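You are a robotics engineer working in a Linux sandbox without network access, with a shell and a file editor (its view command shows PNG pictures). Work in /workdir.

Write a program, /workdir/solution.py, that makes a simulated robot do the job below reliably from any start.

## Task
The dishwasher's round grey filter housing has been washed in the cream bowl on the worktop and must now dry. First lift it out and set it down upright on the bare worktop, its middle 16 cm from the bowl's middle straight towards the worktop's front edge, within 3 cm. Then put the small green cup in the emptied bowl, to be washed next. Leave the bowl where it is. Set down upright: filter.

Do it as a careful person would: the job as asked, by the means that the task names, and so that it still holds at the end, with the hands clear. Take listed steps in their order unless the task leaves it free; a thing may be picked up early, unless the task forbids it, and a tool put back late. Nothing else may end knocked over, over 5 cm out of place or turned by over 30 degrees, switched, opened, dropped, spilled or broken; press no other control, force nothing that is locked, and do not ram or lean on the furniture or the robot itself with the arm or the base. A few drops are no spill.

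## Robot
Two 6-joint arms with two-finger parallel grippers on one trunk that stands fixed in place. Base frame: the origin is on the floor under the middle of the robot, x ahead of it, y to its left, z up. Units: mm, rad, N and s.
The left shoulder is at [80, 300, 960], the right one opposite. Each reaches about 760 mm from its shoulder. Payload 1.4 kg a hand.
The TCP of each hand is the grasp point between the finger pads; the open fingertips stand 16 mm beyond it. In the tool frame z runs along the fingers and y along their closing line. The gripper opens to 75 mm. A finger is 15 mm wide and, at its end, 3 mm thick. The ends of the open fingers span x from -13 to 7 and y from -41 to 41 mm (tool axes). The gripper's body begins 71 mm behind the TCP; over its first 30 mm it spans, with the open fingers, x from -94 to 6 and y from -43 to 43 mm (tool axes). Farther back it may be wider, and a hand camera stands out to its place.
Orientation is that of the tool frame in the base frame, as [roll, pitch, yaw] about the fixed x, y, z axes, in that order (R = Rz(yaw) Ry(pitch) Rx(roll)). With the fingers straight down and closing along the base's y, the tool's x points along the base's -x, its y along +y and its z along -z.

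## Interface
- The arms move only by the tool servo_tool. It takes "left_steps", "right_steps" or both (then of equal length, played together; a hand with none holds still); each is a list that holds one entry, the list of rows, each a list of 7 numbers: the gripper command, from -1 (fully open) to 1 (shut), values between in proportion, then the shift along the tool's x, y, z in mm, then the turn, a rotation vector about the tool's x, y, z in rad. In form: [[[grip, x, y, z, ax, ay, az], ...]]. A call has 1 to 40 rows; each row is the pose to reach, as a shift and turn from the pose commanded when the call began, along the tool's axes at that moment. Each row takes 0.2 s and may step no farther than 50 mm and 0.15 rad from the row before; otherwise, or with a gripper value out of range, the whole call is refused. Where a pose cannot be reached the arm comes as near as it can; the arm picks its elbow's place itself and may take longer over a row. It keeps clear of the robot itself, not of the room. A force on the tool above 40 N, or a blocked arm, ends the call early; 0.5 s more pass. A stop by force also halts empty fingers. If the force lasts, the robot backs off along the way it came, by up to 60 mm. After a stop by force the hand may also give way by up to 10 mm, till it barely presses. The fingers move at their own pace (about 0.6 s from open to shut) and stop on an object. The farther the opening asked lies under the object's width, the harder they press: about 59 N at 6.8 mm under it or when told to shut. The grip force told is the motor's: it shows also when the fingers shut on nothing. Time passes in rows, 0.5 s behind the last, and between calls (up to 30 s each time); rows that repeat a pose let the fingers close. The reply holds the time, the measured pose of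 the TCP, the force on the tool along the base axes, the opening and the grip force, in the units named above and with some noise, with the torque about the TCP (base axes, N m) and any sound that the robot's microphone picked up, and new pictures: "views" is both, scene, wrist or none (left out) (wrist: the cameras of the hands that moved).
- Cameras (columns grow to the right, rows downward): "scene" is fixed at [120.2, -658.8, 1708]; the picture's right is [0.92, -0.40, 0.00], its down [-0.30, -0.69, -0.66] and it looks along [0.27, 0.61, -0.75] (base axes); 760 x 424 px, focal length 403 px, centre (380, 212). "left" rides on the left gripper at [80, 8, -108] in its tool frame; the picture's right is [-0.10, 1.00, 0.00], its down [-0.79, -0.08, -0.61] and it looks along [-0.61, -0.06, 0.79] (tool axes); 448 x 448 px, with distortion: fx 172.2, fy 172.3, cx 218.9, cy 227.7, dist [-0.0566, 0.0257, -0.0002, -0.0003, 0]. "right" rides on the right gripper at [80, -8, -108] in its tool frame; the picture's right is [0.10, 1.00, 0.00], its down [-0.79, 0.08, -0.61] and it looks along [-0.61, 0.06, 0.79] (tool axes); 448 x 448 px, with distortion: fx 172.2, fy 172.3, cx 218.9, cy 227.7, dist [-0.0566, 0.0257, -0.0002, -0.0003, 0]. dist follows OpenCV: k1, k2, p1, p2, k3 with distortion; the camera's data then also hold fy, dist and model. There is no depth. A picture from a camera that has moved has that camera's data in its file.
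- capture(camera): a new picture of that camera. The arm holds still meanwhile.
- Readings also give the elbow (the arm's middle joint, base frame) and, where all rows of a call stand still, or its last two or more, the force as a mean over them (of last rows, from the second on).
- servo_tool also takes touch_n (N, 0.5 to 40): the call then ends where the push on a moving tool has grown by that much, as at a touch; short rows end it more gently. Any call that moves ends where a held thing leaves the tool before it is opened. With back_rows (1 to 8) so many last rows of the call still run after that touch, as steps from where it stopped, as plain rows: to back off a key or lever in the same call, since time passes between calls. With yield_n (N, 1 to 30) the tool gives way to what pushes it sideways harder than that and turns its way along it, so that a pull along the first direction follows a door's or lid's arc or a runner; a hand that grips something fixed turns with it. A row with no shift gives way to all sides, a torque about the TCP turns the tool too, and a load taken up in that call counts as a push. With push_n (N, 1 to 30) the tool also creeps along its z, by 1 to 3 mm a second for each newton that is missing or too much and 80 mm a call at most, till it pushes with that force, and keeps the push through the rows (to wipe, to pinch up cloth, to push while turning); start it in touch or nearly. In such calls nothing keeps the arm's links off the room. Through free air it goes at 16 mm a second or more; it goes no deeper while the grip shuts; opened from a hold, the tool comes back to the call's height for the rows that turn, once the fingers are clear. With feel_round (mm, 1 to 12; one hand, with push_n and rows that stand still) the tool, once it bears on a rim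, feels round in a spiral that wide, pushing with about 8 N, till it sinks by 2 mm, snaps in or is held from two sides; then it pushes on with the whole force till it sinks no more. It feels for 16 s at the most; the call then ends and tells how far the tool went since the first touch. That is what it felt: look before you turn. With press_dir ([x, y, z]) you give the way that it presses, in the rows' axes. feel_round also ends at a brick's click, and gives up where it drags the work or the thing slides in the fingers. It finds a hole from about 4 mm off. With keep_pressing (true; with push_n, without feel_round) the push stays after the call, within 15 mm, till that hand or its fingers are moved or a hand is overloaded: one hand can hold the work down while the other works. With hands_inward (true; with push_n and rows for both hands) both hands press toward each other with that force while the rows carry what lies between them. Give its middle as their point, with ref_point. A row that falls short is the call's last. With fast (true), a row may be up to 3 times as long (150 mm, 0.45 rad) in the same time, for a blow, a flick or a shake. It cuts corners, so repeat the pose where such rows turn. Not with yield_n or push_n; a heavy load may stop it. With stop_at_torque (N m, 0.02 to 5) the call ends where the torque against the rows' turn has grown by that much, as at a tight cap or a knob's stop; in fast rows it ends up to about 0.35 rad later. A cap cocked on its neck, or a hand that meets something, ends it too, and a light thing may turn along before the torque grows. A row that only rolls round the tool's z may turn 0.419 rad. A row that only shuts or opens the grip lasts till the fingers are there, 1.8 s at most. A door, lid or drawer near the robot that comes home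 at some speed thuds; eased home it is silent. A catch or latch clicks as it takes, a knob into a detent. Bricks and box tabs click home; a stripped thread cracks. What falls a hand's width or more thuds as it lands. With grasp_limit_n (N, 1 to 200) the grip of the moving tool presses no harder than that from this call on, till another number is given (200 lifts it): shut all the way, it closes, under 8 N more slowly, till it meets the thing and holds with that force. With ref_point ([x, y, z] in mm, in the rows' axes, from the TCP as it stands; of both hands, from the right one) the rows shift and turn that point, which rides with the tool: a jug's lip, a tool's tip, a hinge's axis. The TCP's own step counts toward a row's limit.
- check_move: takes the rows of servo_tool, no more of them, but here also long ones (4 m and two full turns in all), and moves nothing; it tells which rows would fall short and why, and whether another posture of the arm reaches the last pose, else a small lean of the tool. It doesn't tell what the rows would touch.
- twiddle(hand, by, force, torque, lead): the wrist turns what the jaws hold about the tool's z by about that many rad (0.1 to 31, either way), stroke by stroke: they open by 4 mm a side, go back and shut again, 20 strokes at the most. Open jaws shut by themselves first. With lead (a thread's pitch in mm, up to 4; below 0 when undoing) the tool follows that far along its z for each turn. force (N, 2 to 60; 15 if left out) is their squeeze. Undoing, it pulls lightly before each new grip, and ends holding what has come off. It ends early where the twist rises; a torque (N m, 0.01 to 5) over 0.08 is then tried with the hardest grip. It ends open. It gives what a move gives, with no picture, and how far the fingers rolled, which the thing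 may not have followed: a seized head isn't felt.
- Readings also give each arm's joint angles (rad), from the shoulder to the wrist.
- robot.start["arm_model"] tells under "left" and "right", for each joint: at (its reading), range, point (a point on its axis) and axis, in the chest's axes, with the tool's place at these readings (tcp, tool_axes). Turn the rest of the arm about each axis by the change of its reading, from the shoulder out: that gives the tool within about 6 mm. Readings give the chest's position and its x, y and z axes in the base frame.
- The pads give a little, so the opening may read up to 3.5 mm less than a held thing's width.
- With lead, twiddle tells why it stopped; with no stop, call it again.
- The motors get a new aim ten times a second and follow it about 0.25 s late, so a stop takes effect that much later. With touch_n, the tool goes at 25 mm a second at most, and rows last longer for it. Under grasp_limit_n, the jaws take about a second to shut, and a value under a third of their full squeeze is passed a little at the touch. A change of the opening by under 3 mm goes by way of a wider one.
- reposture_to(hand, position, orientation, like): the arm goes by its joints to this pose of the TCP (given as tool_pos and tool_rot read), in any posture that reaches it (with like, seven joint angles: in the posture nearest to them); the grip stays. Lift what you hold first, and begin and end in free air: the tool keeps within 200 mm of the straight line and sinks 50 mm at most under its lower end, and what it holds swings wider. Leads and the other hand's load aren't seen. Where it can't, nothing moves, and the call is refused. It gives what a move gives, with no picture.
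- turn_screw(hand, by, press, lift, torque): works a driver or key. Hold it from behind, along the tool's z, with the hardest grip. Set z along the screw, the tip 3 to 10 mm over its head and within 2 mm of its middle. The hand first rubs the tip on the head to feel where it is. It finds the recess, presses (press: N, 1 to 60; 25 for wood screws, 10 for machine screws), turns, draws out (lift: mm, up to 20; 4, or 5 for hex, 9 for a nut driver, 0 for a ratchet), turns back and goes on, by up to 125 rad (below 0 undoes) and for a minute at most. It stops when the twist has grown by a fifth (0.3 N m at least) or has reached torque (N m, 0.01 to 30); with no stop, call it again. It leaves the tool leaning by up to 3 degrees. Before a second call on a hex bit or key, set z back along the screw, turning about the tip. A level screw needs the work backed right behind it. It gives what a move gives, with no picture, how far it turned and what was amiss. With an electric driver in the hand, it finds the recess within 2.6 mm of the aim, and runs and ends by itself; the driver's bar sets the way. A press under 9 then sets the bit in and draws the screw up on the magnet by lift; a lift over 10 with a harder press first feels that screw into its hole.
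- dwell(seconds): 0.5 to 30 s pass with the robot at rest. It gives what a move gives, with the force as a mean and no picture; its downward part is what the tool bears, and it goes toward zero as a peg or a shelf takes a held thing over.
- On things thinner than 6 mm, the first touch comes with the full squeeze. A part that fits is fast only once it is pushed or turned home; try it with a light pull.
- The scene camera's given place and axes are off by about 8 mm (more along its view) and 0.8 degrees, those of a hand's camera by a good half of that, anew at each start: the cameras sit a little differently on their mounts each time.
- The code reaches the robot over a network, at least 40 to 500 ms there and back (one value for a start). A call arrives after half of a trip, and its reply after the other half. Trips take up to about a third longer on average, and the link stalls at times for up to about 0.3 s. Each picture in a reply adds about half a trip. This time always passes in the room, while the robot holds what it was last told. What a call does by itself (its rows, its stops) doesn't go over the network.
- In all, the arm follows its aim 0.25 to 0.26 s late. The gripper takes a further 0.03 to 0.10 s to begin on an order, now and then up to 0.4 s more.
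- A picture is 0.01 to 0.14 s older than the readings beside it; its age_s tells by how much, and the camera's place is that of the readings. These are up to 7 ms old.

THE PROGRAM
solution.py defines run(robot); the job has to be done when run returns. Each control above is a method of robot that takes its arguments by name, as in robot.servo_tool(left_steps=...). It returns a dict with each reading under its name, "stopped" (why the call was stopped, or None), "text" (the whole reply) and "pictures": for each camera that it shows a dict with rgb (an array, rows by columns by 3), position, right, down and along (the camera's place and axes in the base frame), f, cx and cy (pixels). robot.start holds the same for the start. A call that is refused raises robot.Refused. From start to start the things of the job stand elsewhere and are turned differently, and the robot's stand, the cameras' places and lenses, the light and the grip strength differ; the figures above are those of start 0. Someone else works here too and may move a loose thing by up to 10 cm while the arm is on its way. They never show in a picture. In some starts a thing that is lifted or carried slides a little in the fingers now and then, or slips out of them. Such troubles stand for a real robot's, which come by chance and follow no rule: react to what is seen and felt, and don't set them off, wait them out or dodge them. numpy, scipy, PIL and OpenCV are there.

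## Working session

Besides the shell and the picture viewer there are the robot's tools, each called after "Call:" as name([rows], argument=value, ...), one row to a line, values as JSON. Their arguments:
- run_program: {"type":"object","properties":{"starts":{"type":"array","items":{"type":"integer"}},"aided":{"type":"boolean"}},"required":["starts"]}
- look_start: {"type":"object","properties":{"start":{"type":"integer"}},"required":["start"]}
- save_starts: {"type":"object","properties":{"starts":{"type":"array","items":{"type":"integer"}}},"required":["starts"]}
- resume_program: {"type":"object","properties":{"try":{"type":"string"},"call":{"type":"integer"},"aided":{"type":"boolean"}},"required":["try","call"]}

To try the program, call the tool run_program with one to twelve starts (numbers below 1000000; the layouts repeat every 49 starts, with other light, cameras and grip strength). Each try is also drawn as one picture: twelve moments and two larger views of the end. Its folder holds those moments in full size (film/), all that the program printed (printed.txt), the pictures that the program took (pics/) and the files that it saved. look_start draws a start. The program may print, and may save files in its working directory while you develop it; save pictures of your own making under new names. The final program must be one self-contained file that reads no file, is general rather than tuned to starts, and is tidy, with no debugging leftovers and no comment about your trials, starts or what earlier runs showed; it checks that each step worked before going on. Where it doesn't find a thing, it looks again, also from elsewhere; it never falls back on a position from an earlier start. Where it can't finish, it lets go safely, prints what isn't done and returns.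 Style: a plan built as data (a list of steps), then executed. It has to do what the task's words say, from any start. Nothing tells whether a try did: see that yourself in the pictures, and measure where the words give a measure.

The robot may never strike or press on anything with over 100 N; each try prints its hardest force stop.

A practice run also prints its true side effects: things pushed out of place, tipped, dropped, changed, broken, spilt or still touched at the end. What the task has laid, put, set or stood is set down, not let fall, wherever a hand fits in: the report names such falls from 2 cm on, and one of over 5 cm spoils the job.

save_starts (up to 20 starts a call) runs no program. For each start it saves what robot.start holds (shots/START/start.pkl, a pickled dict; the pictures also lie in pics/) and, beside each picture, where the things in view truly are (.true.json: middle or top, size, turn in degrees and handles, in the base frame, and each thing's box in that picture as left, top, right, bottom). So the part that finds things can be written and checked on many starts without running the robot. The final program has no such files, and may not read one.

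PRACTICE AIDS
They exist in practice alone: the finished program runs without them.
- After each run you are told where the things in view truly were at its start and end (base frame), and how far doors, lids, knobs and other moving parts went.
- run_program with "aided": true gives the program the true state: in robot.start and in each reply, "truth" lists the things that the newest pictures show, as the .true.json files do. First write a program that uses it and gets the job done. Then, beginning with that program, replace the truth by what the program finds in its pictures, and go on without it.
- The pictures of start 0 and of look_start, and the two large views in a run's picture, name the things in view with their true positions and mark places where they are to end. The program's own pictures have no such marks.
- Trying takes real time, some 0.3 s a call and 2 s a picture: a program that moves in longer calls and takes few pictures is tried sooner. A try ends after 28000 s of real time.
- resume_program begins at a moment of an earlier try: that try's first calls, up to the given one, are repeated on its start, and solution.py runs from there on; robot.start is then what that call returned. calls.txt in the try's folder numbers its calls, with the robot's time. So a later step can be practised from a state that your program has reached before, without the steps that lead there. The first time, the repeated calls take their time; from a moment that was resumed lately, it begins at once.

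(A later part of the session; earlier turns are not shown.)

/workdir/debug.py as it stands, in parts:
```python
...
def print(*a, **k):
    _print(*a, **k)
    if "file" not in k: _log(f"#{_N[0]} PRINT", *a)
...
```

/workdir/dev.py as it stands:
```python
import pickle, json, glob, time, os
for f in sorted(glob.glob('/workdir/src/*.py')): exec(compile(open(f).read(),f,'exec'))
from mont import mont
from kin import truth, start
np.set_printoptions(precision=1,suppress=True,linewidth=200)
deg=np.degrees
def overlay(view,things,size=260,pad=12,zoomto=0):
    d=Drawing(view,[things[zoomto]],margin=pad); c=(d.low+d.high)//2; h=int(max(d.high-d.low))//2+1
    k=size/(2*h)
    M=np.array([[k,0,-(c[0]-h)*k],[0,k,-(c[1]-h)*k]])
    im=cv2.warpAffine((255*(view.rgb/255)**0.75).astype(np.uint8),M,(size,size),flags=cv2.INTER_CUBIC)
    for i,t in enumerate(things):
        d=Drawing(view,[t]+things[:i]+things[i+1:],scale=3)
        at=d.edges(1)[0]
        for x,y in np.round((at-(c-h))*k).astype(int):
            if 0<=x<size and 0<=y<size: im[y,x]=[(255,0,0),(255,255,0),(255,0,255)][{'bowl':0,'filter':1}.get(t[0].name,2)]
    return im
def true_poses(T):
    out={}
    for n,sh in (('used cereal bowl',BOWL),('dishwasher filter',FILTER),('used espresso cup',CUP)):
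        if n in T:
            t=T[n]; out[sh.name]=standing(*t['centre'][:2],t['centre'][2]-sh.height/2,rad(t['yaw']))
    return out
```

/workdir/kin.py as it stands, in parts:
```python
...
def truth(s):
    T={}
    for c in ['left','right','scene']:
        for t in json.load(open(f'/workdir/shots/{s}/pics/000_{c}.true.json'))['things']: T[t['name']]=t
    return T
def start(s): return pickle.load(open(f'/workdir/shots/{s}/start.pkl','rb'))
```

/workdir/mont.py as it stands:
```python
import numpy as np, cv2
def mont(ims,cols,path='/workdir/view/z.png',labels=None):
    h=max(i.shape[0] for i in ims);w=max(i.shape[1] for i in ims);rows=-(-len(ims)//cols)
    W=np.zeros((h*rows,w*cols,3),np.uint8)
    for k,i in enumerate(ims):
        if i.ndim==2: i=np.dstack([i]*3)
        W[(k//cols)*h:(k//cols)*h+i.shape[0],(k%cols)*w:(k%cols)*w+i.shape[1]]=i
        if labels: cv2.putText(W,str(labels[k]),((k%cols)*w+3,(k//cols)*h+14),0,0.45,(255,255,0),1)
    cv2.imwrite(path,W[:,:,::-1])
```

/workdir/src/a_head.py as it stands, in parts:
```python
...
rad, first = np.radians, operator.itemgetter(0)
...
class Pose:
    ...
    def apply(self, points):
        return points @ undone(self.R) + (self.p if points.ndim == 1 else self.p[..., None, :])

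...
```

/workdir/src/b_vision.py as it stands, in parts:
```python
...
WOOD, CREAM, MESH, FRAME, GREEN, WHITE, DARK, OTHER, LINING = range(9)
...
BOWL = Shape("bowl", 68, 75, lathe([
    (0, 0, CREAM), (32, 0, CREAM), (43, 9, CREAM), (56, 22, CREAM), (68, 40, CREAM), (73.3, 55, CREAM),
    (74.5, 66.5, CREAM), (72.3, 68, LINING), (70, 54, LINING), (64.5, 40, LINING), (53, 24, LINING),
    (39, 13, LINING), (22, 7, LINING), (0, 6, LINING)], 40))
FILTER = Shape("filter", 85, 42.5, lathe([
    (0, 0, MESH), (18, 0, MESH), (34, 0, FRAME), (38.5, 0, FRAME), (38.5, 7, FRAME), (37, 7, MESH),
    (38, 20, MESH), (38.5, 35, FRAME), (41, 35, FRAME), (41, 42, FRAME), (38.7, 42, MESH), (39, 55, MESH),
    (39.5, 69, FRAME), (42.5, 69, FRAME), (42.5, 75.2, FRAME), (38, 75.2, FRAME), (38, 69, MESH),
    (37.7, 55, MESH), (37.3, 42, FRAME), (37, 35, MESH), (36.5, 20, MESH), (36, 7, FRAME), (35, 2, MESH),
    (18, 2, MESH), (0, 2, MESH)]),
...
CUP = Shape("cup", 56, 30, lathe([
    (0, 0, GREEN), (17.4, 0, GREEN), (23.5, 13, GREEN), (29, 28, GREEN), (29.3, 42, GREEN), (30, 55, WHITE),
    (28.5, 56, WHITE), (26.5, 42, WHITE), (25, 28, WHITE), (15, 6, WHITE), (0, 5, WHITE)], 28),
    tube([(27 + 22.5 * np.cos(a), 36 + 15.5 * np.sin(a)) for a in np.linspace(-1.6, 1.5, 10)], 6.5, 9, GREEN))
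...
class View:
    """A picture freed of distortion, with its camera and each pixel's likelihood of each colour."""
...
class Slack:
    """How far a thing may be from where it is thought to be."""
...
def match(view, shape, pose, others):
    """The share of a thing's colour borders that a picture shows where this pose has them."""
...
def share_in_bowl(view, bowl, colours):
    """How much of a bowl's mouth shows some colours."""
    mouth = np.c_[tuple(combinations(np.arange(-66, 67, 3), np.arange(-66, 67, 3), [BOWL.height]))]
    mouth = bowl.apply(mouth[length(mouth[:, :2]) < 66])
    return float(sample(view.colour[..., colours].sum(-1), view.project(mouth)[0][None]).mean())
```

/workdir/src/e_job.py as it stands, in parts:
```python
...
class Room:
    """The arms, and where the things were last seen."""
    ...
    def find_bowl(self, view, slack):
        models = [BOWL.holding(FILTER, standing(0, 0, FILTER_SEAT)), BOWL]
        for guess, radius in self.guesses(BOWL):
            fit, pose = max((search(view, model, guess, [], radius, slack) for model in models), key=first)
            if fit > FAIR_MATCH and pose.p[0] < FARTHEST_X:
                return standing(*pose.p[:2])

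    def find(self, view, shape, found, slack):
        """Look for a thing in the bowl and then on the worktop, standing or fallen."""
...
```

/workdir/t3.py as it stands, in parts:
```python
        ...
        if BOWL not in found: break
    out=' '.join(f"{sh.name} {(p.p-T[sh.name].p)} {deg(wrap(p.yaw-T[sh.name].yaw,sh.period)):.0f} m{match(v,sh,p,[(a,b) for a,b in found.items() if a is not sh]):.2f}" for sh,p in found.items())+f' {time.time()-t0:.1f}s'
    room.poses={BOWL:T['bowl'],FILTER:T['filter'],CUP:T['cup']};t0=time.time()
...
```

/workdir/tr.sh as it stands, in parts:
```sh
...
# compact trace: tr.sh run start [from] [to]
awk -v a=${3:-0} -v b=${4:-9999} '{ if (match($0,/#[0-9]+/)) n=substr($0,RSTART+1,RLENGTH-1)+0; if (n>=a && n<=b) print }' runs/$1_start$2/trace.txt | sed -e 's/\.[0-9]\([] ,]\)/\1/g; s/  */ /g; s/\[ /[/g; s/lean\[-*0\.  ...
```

```bash
cd /workdir; cat > t6.py <<'EOF'
from dev import *
import re,sys,ast
class R: pass
def load(f):
    j=json.load(open(f[:-3]+'json')); j['rgb']=cv2.imread(f)[:,:,::-1]; return j
def truths(d):
    return [ast.literal_eval(l.split('truth',1)[1].strip()) for l in open(d+'/trace.txt') if ' truth [' in l]
if __name__=='__main__':
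  np.set_printoptions(precision=0)
  for d in sys.argv[1:]:
    s=int(d.split('start')[1]); r=R(); r.start=start(s%49)
    T={t[0]:t[1:] for t in truths(d)[-1]}
    for t in truths(d)[::-1]:
        for u in t: T.setdefault(u[0],u[1:])
    room=Room(r); v=room.overview=View(load(sorted(glob.glob(d+'/pics/*scene.png'))[-1])); t0=time.time()
    sl=Slack(40,5,rad(1),np.inf); found={BOWL:room.find_bowl(v,sl)}
    out=f"{d[5:]} green {share_in_bowl(v,found[BOWL],[GREEN]):.3f} grey {share_in_bowl(v,found[BOWL],[MESH,FRAME]):.2f}"
    e=found[BOWL].apply(BOWL.middle)-T['bowl'][0]
    for sh in (FILTER,CUP):
        p=room.find(v,sh,found,sl)
        if p is not None:
            out+=f" | {sh.name} {p.apply(sh.middle)-T[sh.name][0]-e} lean {deg(p.lean):.0f}/{T[sh.name][2]} m{match(v,sh,p,list(found.items())):.2f}"; found[sh]=p
        else: out+=f" | {sh.name} NONE {T[sh.name]}"
    print(out,f"{time.time()-t0:.1f}s")
EOF
python t6.py runs/013_start* runs/014_start* runs/007_start22; cat > t7.py <<'EOF'
from dev import *
o=[]
for s in range(40):
    v=View(start(s)['pictures']['scene']); T=true_poses(truth(s))
    class R: pass
    r=R(); r.start=start(s); room=Room(r); b=room.find_bowl(v,Slack(40,5,rad(1),np.inf))
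    o.append((share_in_bowl(v,b,[GREEN]),share_in_bowl(v,b,[MESH,FRAME])))
o=np.array(o); print(o[:,0].max().round(3), np.sort(o[:,1]).round(2).tolist())
EOF
python t7.py
```

```text
013_start0 green 0.187 grey 0.16 | filter NONE ([425.0, 45.0, 954.0], -119.0, 0) | cup [-3.  5. -1.] lean 0/0 m0.15 3.6s
013_start1 green 0.171 grey 0.09 | filter [ 1.  0. -2.] lean 0/0 m1.00 | cup [ 6.  2. -1.] lean 0/0 m0.25 1.0s
013_start2 green 0.001 grey 0.05 | filter NONE ([341.0, -149.0, 40.0], 29.0, 87) | cup [-12.  -1.   0.] lean 0/0 m0.71 2.1s
013_start22 green 0.128 grey 0.09 | filter [ 3.  1. -2.] lean 0/0 m0.93 | cup [-8. 15. -1.] lean 0/0 m0.21 0.9s
014_start10 green 0.002 grey 0.09 | filter [ 4.  1. -2.] lean 0/0 m1.00 | cup [-7.  6.  0.] lean 0/0 m0.78 1.3s
014_start11 green 0.118 grey 0.05 | filter [ 1. -2. -2.] lean 0/0 m1.00 | cup [-1. -8. -1.] lean 0/0 m0.27 1.0s
014_start12 green 0.001 grey 0.01 | filter [-1. -4. -2.] lean 0/0 m1.00 | cup NONE ([419.0, -218.0, 932.0], -170.0, 67) 3.6s
014_start13 green 0.181 grey 0.08 | filter [-0.  2. -2.] lean 0/0 m1.00 | cup [-9.  4.  4.] lean 0/68 m0.05 0.7s
014_start2 green 0.196 grey 0.09 | filter [-2.  2. -2.] lean 0/0 m0.97 | cup [-14.   2.  -1.] lean 0/0 m0.41 0.8s
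0.005 [0.5, 0.54, 0.56, 0.57, 0.58, 0.61, 0.64, 0.64, 0.65, 0.66, 0.67, 0.67, 0.68, 0.69, 0.69, 0.69, 0.7, 0.71, 0.71, 0.71, 0.71, 0.72, 0.72, 0.72, 0.72, 0.72, 0.72, 0.72, 0.72, 0.73, 0.73, 0.73, 0.73, 0.74, 0.74, 0.74, 0.74, 0.74, 0.75, 0.75]Traceback (most recent call last):
  File "/workdir/t6.py", line 17, in <module>
    out=f"{d[5:]} green {share_in_bowl(v,found[BOWL],[GREEN]):.3f} grey {share_in_bowl(v,found[BOWL],[MESH,FRAME]):.2f}"
                         ~~~~~~~~~~~~~^^^^^^^^^^^^^^^^^^^^^^^
  File "/workdir/src/b_vision.py", line 400, in share_in_bowl
    mouth = bowl.apply(mouth[length(mouth[:, :2]) < 66])
            ^^^^^^^^^^
AttributeError: 'NoneType' object has no attribute 'apply'
```

```bash
cd /workdir && ls && wc -l src/*.py && cat src/a_head.py src/b_vision.py
```

```text
build.sh
col.pkl
colstat.py
debug.py
dev.py
errmodel.py
fing.py
fitfing.py
fitshape.py
hy.py
hy2.py
hy3.py
kin.py
mont.py
old_experiment.py
pics
runs
shape.pkl
shots
solution.py
src
start0
study.py
t1.py
t2.py
t3.py
t4.py
t5.py
t6.py
t7.py
tab.py
tr.sh
view
  124 src/a_head.py
  401 src/b_vision.py
  190 src/c_arm.py
  159 src/d_plan.py
  338 src/e_job.py
 1212 total
"""Lift the dishwasher filter out of the bowl, stand it on the worktop, put the green cup in the bowl.

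Things are found by fitting models of their shapes to the pictures: roughly in the scene camera,
then finely in the camera of the hand that takes them. All lengths are mm, all angles rad.
"""
import contextlib
import itertools
import operator
from dataclasses import dataclass, replace

import cv2
import numpy as np
from scipy.spatial.transform import Rotation

WORKTOP_Z = 910.0
UP = np.array([0.0, 0.0, 1.0])
X_AXIS, Y_AXIS = np.eye(3)[:2]
rad, first = np.radians, operator.itemgetter(0)


# ---------------------------------------------------------------- geometry

def turn(axis, angle):
    k = np.cross(np.eye(3), np.asarray(axis)[..., None, :])
    angle = np.asarray(angle)[..., None, None]
    return np.eye(3) + np.sin(angle) * k + (1 - np.cos(angle)) * k @ k


def turned(rotation, vector):
    return (rotation @ vector[..., None])[..., 0]


def undone(rotation):
    return np.swapaxes(rotation, -1, -2)


def from_rotvec(vector):
    return Rotation.from_rotvec(vector).as_matrix()


def to_rotvec(matrix):
    return Rotation.from_matrix(matrix).as_rotvec()


def length(vector):
    return np.linalg.norm(vector, axis=-1)


def unit(vector):
    return vector / (length(vector)[..., None] + 1e-12)


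def wrap(angle, period=2 * np.pi):
    return (angle + period / 2) % period - period / 2


def angle_about(axis, a, b):
    """The turn about an axis that takes direction a to direction b."""
    return np.arctan2(np.cross(a, b) @ axis, (a * b).sum(-1) - (a @ axis) * (b @ axis))


def flat_distance(a, b):
    return length((a - b)[..., :2])


def least_turn(a, b):
    """The smallest rotation that takes direction a to direction b."""
    normal = np.cross(a, b)
    return turn(unit(normal), np.arctan2(length(normal), a @ b))


def combinations(*ranges):
    """One flat array for each range, together running through all their combinations."""
    return [grid.ravel() for grid in np.meshgrid(*ranges, indexing="ij")]


@dataclass(frozen=True)
class Pose:
    """A place and a turn, or arrays of them."""
    p: np.ndarray
    R: np.ndarray

    def __matmul__(self, other):
        return Pose(self.p + turned(self.R, other.p), self.R @ other.R)

    def __getitem__(self, index):
        return Pose(self.p[index], self.R[index])

    def inverse(self):
        return Pose(-turned(undone(self.R), self.p), undone(self.R))

    def apply(self, points):
        return points @ undone(self.R) + (self.p if points.ndim == 1 else self.p[..., None, :])

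    def shifted(self, shift):
        return Pose(self.p + shift, self.R)

    def backed(self, distance):
        return self.shifted(-distance * self.R[..., 2])

    def spun(self, angle):
        return Pose(self.p, self.R @ turn(UP, angle))

    @property
    def yaw(self):
        return np.arctan2(self.R[..., 1, 0], self.R[..., 0, 0])

    @property
    def lean(self):
        return np.arccos(np.clip(self.R[..., 2, 2], -1, 1))


def is_near(a, b, distance, angle):
    change = a.inverse() @ b
    return length(change.p) < distance and length(to_rotvec(change.R)) < angle


def standing(x, y, z=WORKTOP_Z, yaw=0.0):
    return Pose(np.array([x, y, z], float), turn(UP, yaw))


def pointing(azimuth, tilt):
    """The tool with level fingers' line, tilted from straight down towards an azimuth."""
    return turn(UP, azimuth) @ turn(Y_AXIS, np.pi - tilt)
# ---------------------------------------------------------------- shapes

WOOD, CREAM, MESH, FRAME, GREEN, WHITE, DARK, OTHER, LINING = range(9)


def sheet(grid, colours):
    """Quads between the rings of a grid [ring, point, xyz], one colour for each band."""
    after = np.roll(grid, -1, axis=1)
    quads = np.stack([grid[:-1], after[:-1], after[1:], grid[1:]], axis=2)
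    return quads.reshape(-1, 4, 3), np.repeat(colours, grid.shape[1])


def lathe(profile, sides=32):
    """A round body from (radius, height, colour of the next band), outside going up."""
    radius, height, colour = np.array(profile, float).T
    around = np.arange(sides) * 2 * np.pi / sides
    radius = radius[:, None] * (1 + (np.pi / sides) ** 2 / 3)
    grid = np.stack(np.broadcast_arrays(radius * np.cos(around), radius * np.sin(around), height[:, None]), -1)
    return sheet(grid, colour[:-1].astype(int))


def tube(path, thickness, width, colour, sides=8):
    """A handle along a path of (x, z) points."""
    path = np.array([[x, 0, z] for x, z in path], float)
    across = np.cross(Y_AXIS, unit(np.gradient(path, axis=0)))
    around = np.arange(sides) * 2 * np.pi / sides
    grid = (path[:, None] + thickness / 2 * np.cos(around)[:, None] * across[:, None]
            + width / 2 * np.sin(around)[:, None] * Y_AXIS)
    return sheet(grid, [colour] * (len(path) - 1))


class Shape:
    """A thing's surface. Its origin is under its middle, its x axis points along its handle."""

    def __init__(self, name, height, radius, *parts, period=2 * np.pi):
        self.name, self.height, self.radius, self.period = name, height, radius, period
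        self.quads = np.concatenate([quads for quads, _ in parts])
        self.colours = np.concatenate([colours for _, colours in parts])
        self.centres = self.quads.mean(1)
        self.normals = unit(np.cross(self.quads[:, 2] - self.quads[:, 0], self.quads[:, 3] - self.quads[:, 1]))
        self.corners = np.unique(self.quads.reshape(-1, 3).round(1), axis=0)
        self.middle = UP * height / 2

    def holding(self, shape, pose):
        """This shape with another one fixed in it."""
        return Shape(self.name, self.height, self.radius, (self.quads, self.colours),
                     (pose.apply(shape.quads), shape.colours))


BAR_HEIGHT, BAR_RADIUS = 81.0, 4.0
FILTER_SEAT, CUP_SEAT = 14.0, 7.0

BOWL = Shape("bowl", 68, 75, lathe([
    (0, 0, CREAM), (32, 0, CREAM), (43, 9, CREAM), (56, 22, CREAM), (68, 40, CREAM), (73.3, 55, CREAM),
    (74.5, 66.5, CREAM), (72.3, 68, LINING), (70, 54, LINING), (64.5, 40, LINING), (53, 24, LINING),
    (39, 13, LINING), (22, 7, LINING), (0, 6, LINING)], 40))
FILTER = Shape("filter", 85, 42.5, lathe([
    (0, 0, MESH), (18, 0, MESH), (34, 0, FRAME), (38.5, 0, FRAME), (38.5, 7, FRAME), (37, 7, MESH),
    (38, 20, MESH), (38.5, 35, FRAME), (41, 35, FRAME), (41, 42, FRAME), (38.7, 42, MESH), (39, 55, MESH),
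    (39.5, 69, FRAME), (42.5, 69, FRAME), (42.5, 75.2, FRAME), (38, 75.2, FRAME), (38, 69, MESH),
    (37.7, 55, MESH), (37.3, 42, FRAME), (37, 35, MESH), (36.5, 20, MESH), (36, 7, FRAME), (35, 2, MESH),
    (18, 2, MESH), (0, 2, MESH)]),
    tube([(-39.5, 74), (-38.5, 79), *[(x, BAR_HEIGHT) for x in np.linspace(-34.5, 34.5, 7)], (38.5, 79), (39.5, 74)],
         2 * BAR_RADIUS, 2 * BAR_RADIUS, FRAME), period=np.pi)
CUP = Shape("cup", 56, 30, lathe([
    (0, 0, GREEN), (17.4, 0, GREEN), (23.5, 13, GREEN), (29, 28, GREEN), (29.3, 42, GREEN), (30, 55, WHITE),
    (28.5, 56, WHITE), (26.5, 42, WHITE), (25, 28, WHITE), (15, 6, WHITE), (0, 5, WHITE)], 28),
    tube([(27 + 22.5 * np.cos(a), 36 + 15.5 * np.sin(a)) for a in np.linspace(-1.6, 1.5, 10)], 6.5, 9, GREEN))

# A finger's cross-sections in the tool frame: z, thickness, least x. Its greatest x is 7 throughout.
FINGER = np.array([(-54, 22, -65), (-40, 17, -48), (-25, 10.3, -31), (-10, 5.3, -21.5), (4, 3, -11.5), (11.6, 1.3, -3.5)])
PALM = Shape("palm", 0, 0, sheet(np.array([
    [(x * size - 44 * (1 - size), y * size, z) for x, y in ((8, -64), (8, 64), (-94, 64), (-94, -64))]
    for z, size in ((-110, 1), (-80, 1), (-52, 1), (-52, 0.5), (-52, 0))]), [DARK] * 4))


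def fingers(opening):
    sides = []
    for side in (1, -1):
        inner = opening / 2 - 0.7
        rings = [[(7, inner, z), (7, opening / 2 + thick, z), (back, opening / 2 + min(thick, 3), z),
                  (back, inner, z)][::side] for z, thick, back in FINGER]
        rings.append([np.mean(rings[-1], axis=0)] * 4)
        sides.append(sheet(np.array(rings) * (1, side, 1), [DARK] * len(FINGER)))
    return Shape("fingers", 0, 0, *sides)


# ---------------------------------------------------------------- pictures

# Each colour's shades as (share, mean, spread) of warmth, tint and log brightness, less those of the wood.
COLOUR_MODELS = {
    WOOD: [(1.0, (0.0, 0.0, 0.0), (0.055, 0.022, 0.3)), (0.3, (0.06, -0.02, -0.8), (0.08, 0.04, 0.45))],
    CREAM: [(0.4, (-0.19, -0.02, 0.35), (0.055, 0.03, 0.45)), (0.15, (-0.09, -0.09, -0.6), (0.08, 0.04, 0.55)),
            (0.15, (-0.075, -0.025, 0.35), (0.035, 0.015, 0.25))],
    MESH: [(0.3, (-0.33, 0.04, 0.25), (0.07, 0.022, 0.4))],
    FRAME: [(0.3, (-0.36, 0.04, -0.45), (0.06, 0.03, 0.45))],
    GREEN: [(0.8, (-0.2, -0.95, -0.6), (0.16, 0.33, 0.7))],
    WHITE: [(0.08, (-0.25, 0.02, 0.4), (0.05, 0.025, 0.5))],
    DARK: [(0.5, (-0.29, 0.04, -1.9), (0.11, 0.08, 0.45))],
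    OTHER: [(0.3, (0.0, 0.1, 0.0), (0.6, 0.4, 1.0))],
}


class View:
    """A picture freed of distortion, with its camera and each pixel's likelihood of each colour."""

    def __init__(self, picture, correction=standing(0, 0, 0)):
        self.K = np.array([[picture["f"], 0, picture["cx"]], [0, picture.get("fy", picture["f"]), picture["cy"]],
                           [0, 0, 1]])
        axes = from_rotvec(to_rotvec(np.array([picture[k] for k in ("right", "down", "along")]).T))
        self.camera = correction @ Pose(np.array(picture["position"]), axes)
        rgb = np.ascontiguousarray(picture["rgb"])
        if picture.get("dist") is not None:
            rgb = cv2.undistort(rgb, self.K, np.array(picture["dist"], float))
        self.rgb = rgb.astype(np.float32)
        self.size = np.array(rgb.shape[1::-1])
        self.colour = self._classify()

    def project(self, points):
        local = (np.asarray(points, float) - self.camera.p) @ self.camera.R
        pixels = local[..., :2] / np.maximum(local[..., 2:], 1.0) * self.K.diagonal()[:2] + self.K[:2, 2]
        return pixels, local[..., 2]

    def shows(self, points, margin=0):
        pixels, depth = self.project(points)
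        return (depth > 30) & np.all((pixels >= margin) & (pixels <= self.size - 1 - margin), axis=-1)

    def ray(self, pixels):
        plane = (np.asarray(pixels, float) - self.K[:2, 2]) / self.K.diagonal()[:2]
        return np.concatenate([plane, np.ones_like(plane[..., :1])], -1) @ self.camera.R.T

    def at_height(self, pixel, z):
        ray = self.ray(pixel)
        return self.camera.p + ray * (z - self.camera.p[2]) / min(ray[2], -1e-3)

    def _classify(self):
        log = np.log(cv2.GaussianBlur(self.rgb, (0, 0), 0.6) + 6)
        red, green, blue = cv2.split(log)
        features = np.dstack([(red - blue) / 2, (red + blue) / 2 - green, green])
        worktop = np.array(list(itertools.product(range(400, 900, 10), range(-400, 600, 10), [WORKTOP_Z])))
        pixels = np.unique(self.project(worktop[self.shows(worktop)])[0].astype(int), axis=0)
        samples = features[pixels[:, 1], pixels[:, 0]]
        samples = samples[(samples[:, 0] > 0.13) & (samples[:, 1] > -0.2)]
        features -= np.median(samples, axis=0) if len(samples) > 50 else (0.3, -0.05, 4.6)
        likely = np.zeros(features.shape[:2] + (len(COLOUR_MODELS),), np.float32)
        for colour, models in COLOUR_MODELS.items():
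            for share, mean, spread in models:
                gap = (((features - np.float32(mean)) / np.float32(spread)) ** 2).sum(-1)
                likely[..., colour] += share / np.prod(spread) * (1 + gap / 12) ** -7.5
        return likely / likely.sum(-1, keepdims=True)


def sample(image, pixels):
    """Values of an image of up to four channels at real-valued places [n, m, 2]."""
    return cv2.remap(image, pixels.astype(np.float32), None, cv2.INTER_LINEAR, borderMode=cv2.BORDER_REPLICATE)


# How far a pixel of each colour (columns) speaks for a surface of each colour (rows; WOOD is the background).
EVIDENCE = np.float32([
    [1.0, 0.0, 0.0, 0.0, 0.0, 0.3, 0.0, 0.5],
    [0.0, 1.0, 0.0, 0.0, 0.0, 0.4, 0.0, 0.0],
    [0.0, 0.0, 1.0, 0.8, 0.0, 0.4, 0.0, 0.0],
    [0.0, 0.0, 0.8, 1.0, 0.0, 0.3, 0.3, 0.0],
    [0.0, 0.0, 0.0, 0.0, 1.0, 0.0, 0.4, 0.0],
    [0.0, 0.9, 0.9, 0.7, 0.0, 1.0, 0.4, 0.0],
    [0.0, 0.0, 0.0, 0.5, 0.0, 0.0, 1.0, 0.0],
    [0.0, 0.0, 0.0, 0.0, 0.0, 0.0, 0.0, 1.0],
    [0.0, 1.0, 0.0, 0.0, 0.0, 0.4, 0.1, 0.0],
])


CLEAR_MATCH, FAIR_MATCH = 0.6, 0.4


class Drawing:
    """The first of some (shape, pose) things as a view would show it, the others hiding what they do."""

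    def __init__(self, view, things, scale=1, margin=3):
        self.view, self.scale = view, scale
        corners, ranges, colours, own = [], [], [], []
        for number, (shape, pose) in enumerate(things):
            sight = pose.apply(shape.centres) - view.camera.p
            pixels, depth = view.project(pose.apply(shape.quads))
            facing = (((shape.normals @ pose.R.T) * sight).sum(1) < 0) & (depth.min(1) > 15)
            corners.append(pixels[facing])
            ranges.append(np.linalg.norm(sight[facing], axis=1))
            colours.append(shape.colours[facing])
            own.append(np.full(facing.sum(), number == 0))
        outline = corners[0].reshape(-1, 2) if len(corners[0]) else np.zeros((1, 2))
        self.low = np.clip(np.floor(outline.min(0)) - margin, 0, view.size - 2).astype(int)
        self.high = np.clip(np.ceil(outline.max(0)) + margin + 1, self.low + 2, view.size).astype(int)
        order = np.argsort(-np.concatenate(ranges))
        self.range, self.colour, self.own = (np.concatenate([[blank], np.concatenate(column)[order]])
                                             for blank, column in ((0.0, ranges), (WOOD, colours), (False, own)))
        corners = np.clip((np.concatenate(corners)[order] - self.low) * scale, -2000, 4000)
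        self.quad = np.zeros(((self.high - self.low) * scale)[::-1], np.uint16)
        for number, quad in enumerate(np.round(corners * 16).astype(np.int32), 1):
            cv2.fillConvexPoly(self.quad, quad, number, cv2.LINE_8, 4)

    def agreement(self):
        """How many of the thing's pixels have its colours in the picture, less a share of those that are wood."""
        seen = self.view.colour[self.low[1]:self.high[1], self.low[0]:self.high[0]]
        mask = self.own[self.quad]
        return (seen[mask] * (EVIDENCE[self.colour[self.quad[mask]]] - 0.3 * EVIDENCE[WOOD])).sum()

    def edges(self, spacing=3):
        """Points on the thing's own colour borders: pixel, outward normal, quads inside and outside."""
        colours = np.where(self.own, self.colour, -1)[self.quad]
        found = [np.zeros((0, 4))]
        for colour in np.unique(self.colour[self.own]):
            contours, _ = cv2.findContours((colours == colour).astype(np.uint8), cv2.RETR_LIST, cv2.CHAIN_APPROX_NONE)
            for contour in (c[:, 0].astype(float) for c in contours if len(c) > 12 * self.scale):
                along = unit(np.roll(contour, -2 * self.scale, 0) - np.roll(contour, 2 * self.scale, 0))
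                found.append(np.c_[contour, -along[:, 1], along[:, 0]][::spacing * self.scale])
        at, normal = np.hsplit(np.concatenate(found), 2)
        beyond = np.clip(np.round(at + 1.6 * normal), 0, np.array(self.quad.shape[::-1]) - 1).astype(int)
        inner, outer = self.quad[at[:, 1].astype(int), at[:, 0].astype(int)], self.quad[beyond[:, 1], beyond[:, 0]]
        keep = (self.colour[inner] != self.colour[outer]) & (inner > outer)
        return at[keep] / self.scale + self.low, normal[keep], inner[keep], outer[keep]


def colour_borders(view, lines, steps, inside, outside):
    """Where along each line the inside's colour gives way to the outside's, and how clearly."""
    seen = np.dstack([sample(view.colour[..., k:k + 4], lines) for k in (0, 4)])
    lead = np.einsum("nmk,nk->nm", seen, EVIDENCE[inside] - EVIDENCE[outside])
    span = max(3, len(steps) // 4)
    total = np.cumsum(np.pad(lead, ((0, 0), (span + 1, span)), mode="edge"), axis=1)
    before = (total[:, span:-span - 1] - total[:, :-2 * span - 1]) / span
    after = (total[:, 2 * span + 1:] - total[:, span + 1:-span]) / span
    best = np.argmax((before - after) * (1 - 0.3 * (steps / steps[-1]) ** 2), axis=1)
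    rows = np.arange(len(best))
    return steps[best], np.clip(2 * np.minimum(before[rows, best], -after[rows, best]), 0, 1)


def sharp_borders(view, lines, steps):
    """Where along each line the picture changes fastest, and how clearly."""
    seen = sample(view.rgb, lines)
    change = np.linalg.norm(seen[:, 4:] - seen[:, :-4], axis=2) / np.sqrt(seen.mean((1, 2)) + 20)[:, None]
    steps = steps[2:-2]
    best = np.argmax(change * (1 - 0.5 * (steps / steps[-1]) ** 2), axis=1).clip(1, len(steps) - 2)
    left, peak, right = (change[np.arange(len(best)), best + k] for k in (-1, 0, 1))
    fraction = np.clip((right - left) / (2 * np.maximum(2 * peak - left - right, 1e-6)), -0.5, 0.5)
    clear = np.clip(peak / 3, 0, 1) * (peak >= np.maximum(left, right))
    return steps[best] + fraction * (steps[1] - steps[0]), clear


@dataclass(frozen=True)
class Slack:
    """How far a thing may be from where it is thought to be."""
    aside: float
    height: float
    lean: float
    spin: float = 0.0


def align(view, shape, pose, others, prior, slack, reaches=(8, 6, 4, 3, 3, 3)):
    """Move and tip a pose till its drawing's borders lie on the picture's.

    A reach is how many pixels a round searches; the short ones go by sharpness instead of colour.
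    """
    stiffness = np.diag(1 / np.array([slack.aside, slack.aside, slack.height, slack.lean, slack.lean]) ** 2)
    for reach in reaches:
        drawing = Drawing(view, [(shape, pose)] + others, scale=1 if reach > 6 else 3)
        at, normal, inner, outer = drawing.edges()
        if len(at) < 12:
            break
        steps = np.arange(-reach, reach + 0.1, 0.5)
        lines = at[:, None] + steps[:, None] * normal[:, None]
        if reach > 3:
            offset, weight = colour_borders(view, lines, steps, drawing.colour[inner], drawing.colour[outer])
        else:
            offset, weight = sharp_borders(view, lines, steps)
        middle = pose.apply(shape.middle)
        points = view.camera.p + unit(view.ray(at)) * drawing.range[inner, None]
        moves = [np.broadcast_to(axis, points.shape) for axis in np.eye(3)]
        moves += [np.cross(axis, points - middle) for axis in pose.R.T[:2]]
        slope = np.stack([((view.project(points + 1e-3 * move)[0] - at) * normal).sum(1) / 1e-3 for move in moves], 1)
        tipping = to_rotvec(least_turn(prior.R[:, 2], pose.R[:, 2])) @ pose.R[:, :2]
        drift = np.r_[middle - prior.apply(shape.middle), tipping]
        noise, step = max(0.6, reach / 4), np.zeros(5)
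        for softness in (3, 2, 1, 1):
            trust = weight / (1 + ((offset - slope @ step) / (softness * noise)) ** 2) / (2.5 * noise) ** 2
            step = np.linalg.solve(slope.T * trust @ slope + stiffness, slope.T * trust @ offset - stiffness @ drift)
        rotation = pose.R @ from_rotvec(np.r_[step[3:], 0])
        pose = Pose(middle + step[:3] - rotation @ shape.middle, rotation)
    return pose


def slide(view, shape, pose, others, distance):
    """Shift a pose over the worktop to where the picture's colours fit it best; also how well they do."""
    middle = pose.apply(shape.middle)
    pixel, depth = view.project(middle)
    reach = int(distance * view.K[0, 0] / depth)
    drawing = Drawing(view, [(shape, pose)] + others, margin=6)
    own = drawing.own[drawing.quad]
    colours = drawing.colour[drawing.quad]
    around = cv2.dilate(own.astype(np.uint8), np.ones((11, 11))).astype(bool) & (drawing.quad == 0)
    low, high = drawing.low - reach, drawing.high + reach
    window = view.colour[max(low[1], 0):high[1], max(low[0], 0):high[0]]
    window = np.pad(window, [(max(-low[k], 0), max(high[k] - view.size[k], 0)) for k in (1, 0)] + [(0, 0)])
    fit, total = np.zeros((2 * reach + 1, 2 * reach + 1)), 1.0
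    for colour in np.unique(colours[own]):
        lead, part = window @ (EVIDENCE[colour] - EVIDENCE[WOOD]), own & (colours == colour)
        weight = np.sqrt(part.sum())
        fit += weight * cv2.matchTemplate(lead, np.float32(part / part.sum()), cv2.TM_CCORR)
        fit -= weight * cv2.matchTemplate(lead.clip(0), np.float32(around / (around.sum() + 1)), cv2.TM_CCORR)
        total += weight
    row, column = np.unravel_index(np.argmax(fit), fit.shape)
    moved = view.at_height(pixel + (column - reach, row - reach), middle[2])
    return fit.max() / total, pose.shifted(moved - middle)


def match(view, shape, pose, others):
    """The share of a thing's colour borders that a picture shows where this pose has them."""
    drawing = Drawing(view, [(shape, pose)] + others, scale=3)
    at, normal, inner, outer = drawing.edges()
    telling = np.abs(EVIDENCE[drawing.colour[inner]] - EVIDENCE[drawing.colour[outer]]).max(1) > 0.55
    if telling.sum() < 24:
        return 0.0
    steps = np.arange(-5, 5.1, 0.5)
    lines = (at[:, None] + steps[:, None] * normal[:, None])[telling]
    offset, clear = colour_borders(view, lines, steps, drawing.colour[inner[telling]], drawing.colour[outer[telling]])
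    return float(np.mean(clear * (np.abs(offset) < 2.1)))


def handle_fit(view, shape, pose, others):
    """How well the picture shows a handle where this pose has it."""
    if shape is CUP:
        return Drawing(view, [(shape, pose)] + others).agreement()
    ends = view.project(pose.apply(np.array([(-30, 0, BAR_HEIGHT), (30, 0, BAR_HEIGHT)])))[0]
    direction = unit(ends[1] - ends[0])
    half = BAR_RADIUS * view.K[0, 0] / view.project(pose.apply(UP * BAR_HEIGHT))[1]
    across = np.linspace(-1, 1, 17)[:, None] * (1.3 * half + 1.5) * (-direction[1], direction[0])
    strip = np.log(sample(view.rgb, np.linspace(*ends, 24)[:, None] + across).mean(-1) + 10)
    streaks = np.abs(np.median(strip[:, 2:] - strip[:, :-2], axis=0)).mean()
    return streaks / (np.abs(strip[2:] - strip[:-2])[:, 5:-5].mean() + 0.05)


def spin_to_handle(view, shape, pose, others, slack):
    """Turn a pose about its own axis till its handle lies on the picture's; beyond the slack only with good reason."""
    angles = np.arange(-1, 1, 1 / 24) * shape.period / 2
    fits = np.array([handle_fit(view, shape, pose.spun(angle), others) for angle in angles])
    spread = np.ptp(fits)
    fits -= 0.5 * spread * np.minimum((angles / slack.spin) ** 2, 1)
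    good = np.clip(fits - fits.max() + 0.15 * spread + 1e-9, 0, None)
    gaps = wrap(angles - angles[np.argmax(fits)], shape.period)
    good[np.abs(gaps) > shape.period / 8] = 0
    return pose.spun(angles[np.argmax(fits)] + np.average(gaps, weights=good))


def tiles(view, shape, guess, radius, spacing):
    """Poses spread round a guess, those just outside the picture drawn in."""
    steps = spacing * np.arange(-round(radius / spacing), round(radius / spacing) + 1)
    for x, y in itertools.product(steps, steps):
        middle = guess.apply(shape.middle) + (x, y, 0)
        pixel, depth = view.project(middle)
        border = min(shape.radius * view.K[0, 0] / max(depth, 1), 60)
        shown = view.at_height(np.clip(pixel, border, view.size - border), middle[2])
        if np.hypot(x, y) <= radius + spacing / 2 and depth > 40 and length(shown - middle) < spacing:
            yield guess.shifted(shown - guess.apply(shape.middle))


def search(view, shape, guess, others, radius, slack):
    """How well a picture bears out the likeliest pose within a radius of a guess, and that pose."""
    spacing = length(guess.p - view.camera.p) / 6
    rough = [slide(view, shape, tile, others, min(0.7 * spacing, radius))
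             for tile in tiles(view, shape, guess, radius, spacing)]
    reaches = (12, 12, 8, 6, 4, 3, 3, 3) if spacing < 80 else (6, 4, 3, 3)
    best, tried = (0.0, guess), []
    for _, pose in sorted(rough, key=first, reverse=True):
        if flat_distance(pose.p, guess.p) > 1.5 * radius or any(flat_distance(pose.p, p) < 15 for p in tried):
            continue
        tried.append(pose.p)
        start, pose = pose, align(view, shape, pose, others, pose, slack, reaches)
        if slack.spin and shape in (CUP, FILTER):
            pose = align(view, shape, spin_to_handle(view, shape, pose, others, slack), others, start, slack, (3, 3))
        best = max(best, (match(view, shape, pose, others), pose), key=first)
        if best[0] > CLEAR_MATCH or len(tried) == 4:
            break
    return best


def search_fallen(view, shape, middle, others, slack, in_bowl):
    """Like search, for a thing that lies on its side near a point, or leans any way in the bowl."""
    leans = rad([20, 45, 70, 90] if in_bowl else [67, 88] if shape is CUP else [88])
    found = []
    for lean, azimuth in itertools.product(leans, rad(np.arange(0, 360, 30))):
        rotation = turn(UP, azimuth) @ turn(Y_AXIS, lean) @ turn(UP, np.pi / 2)
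        pose = Pose(middle - rotation @ shape.middle, rotation)
        if not in_bowl:
            pose = pose.shifted(UP * (WORKTOP_Z - pose.apply(shape.corners)[:, 2].min()))
        found.append(search(view, shape, pose, others, 15 if in_bowl else 35, replace(slack, lean=rad(10), spin=0)))
    _, pose = max(found, key=first)
    return search(view, shape, pose, others, 10, replace(slack, lean=rad(10)))


def share_in_bowl(view, bowl, colours):
    """How much of a bowl's mouth shows some colours."""
    mouth = np.c_[tuple(combinations(np.arange(-66, 67, 3), np.arange(-66, 67, 3), [BOWL.height]))]
    mouth = bowl.apply(mouth[length(mouth[:, :2]) < 66])
    return float(sample(view.colour[..., colours].sum(-1), view.project(mouth)[0][None]).mean())
```

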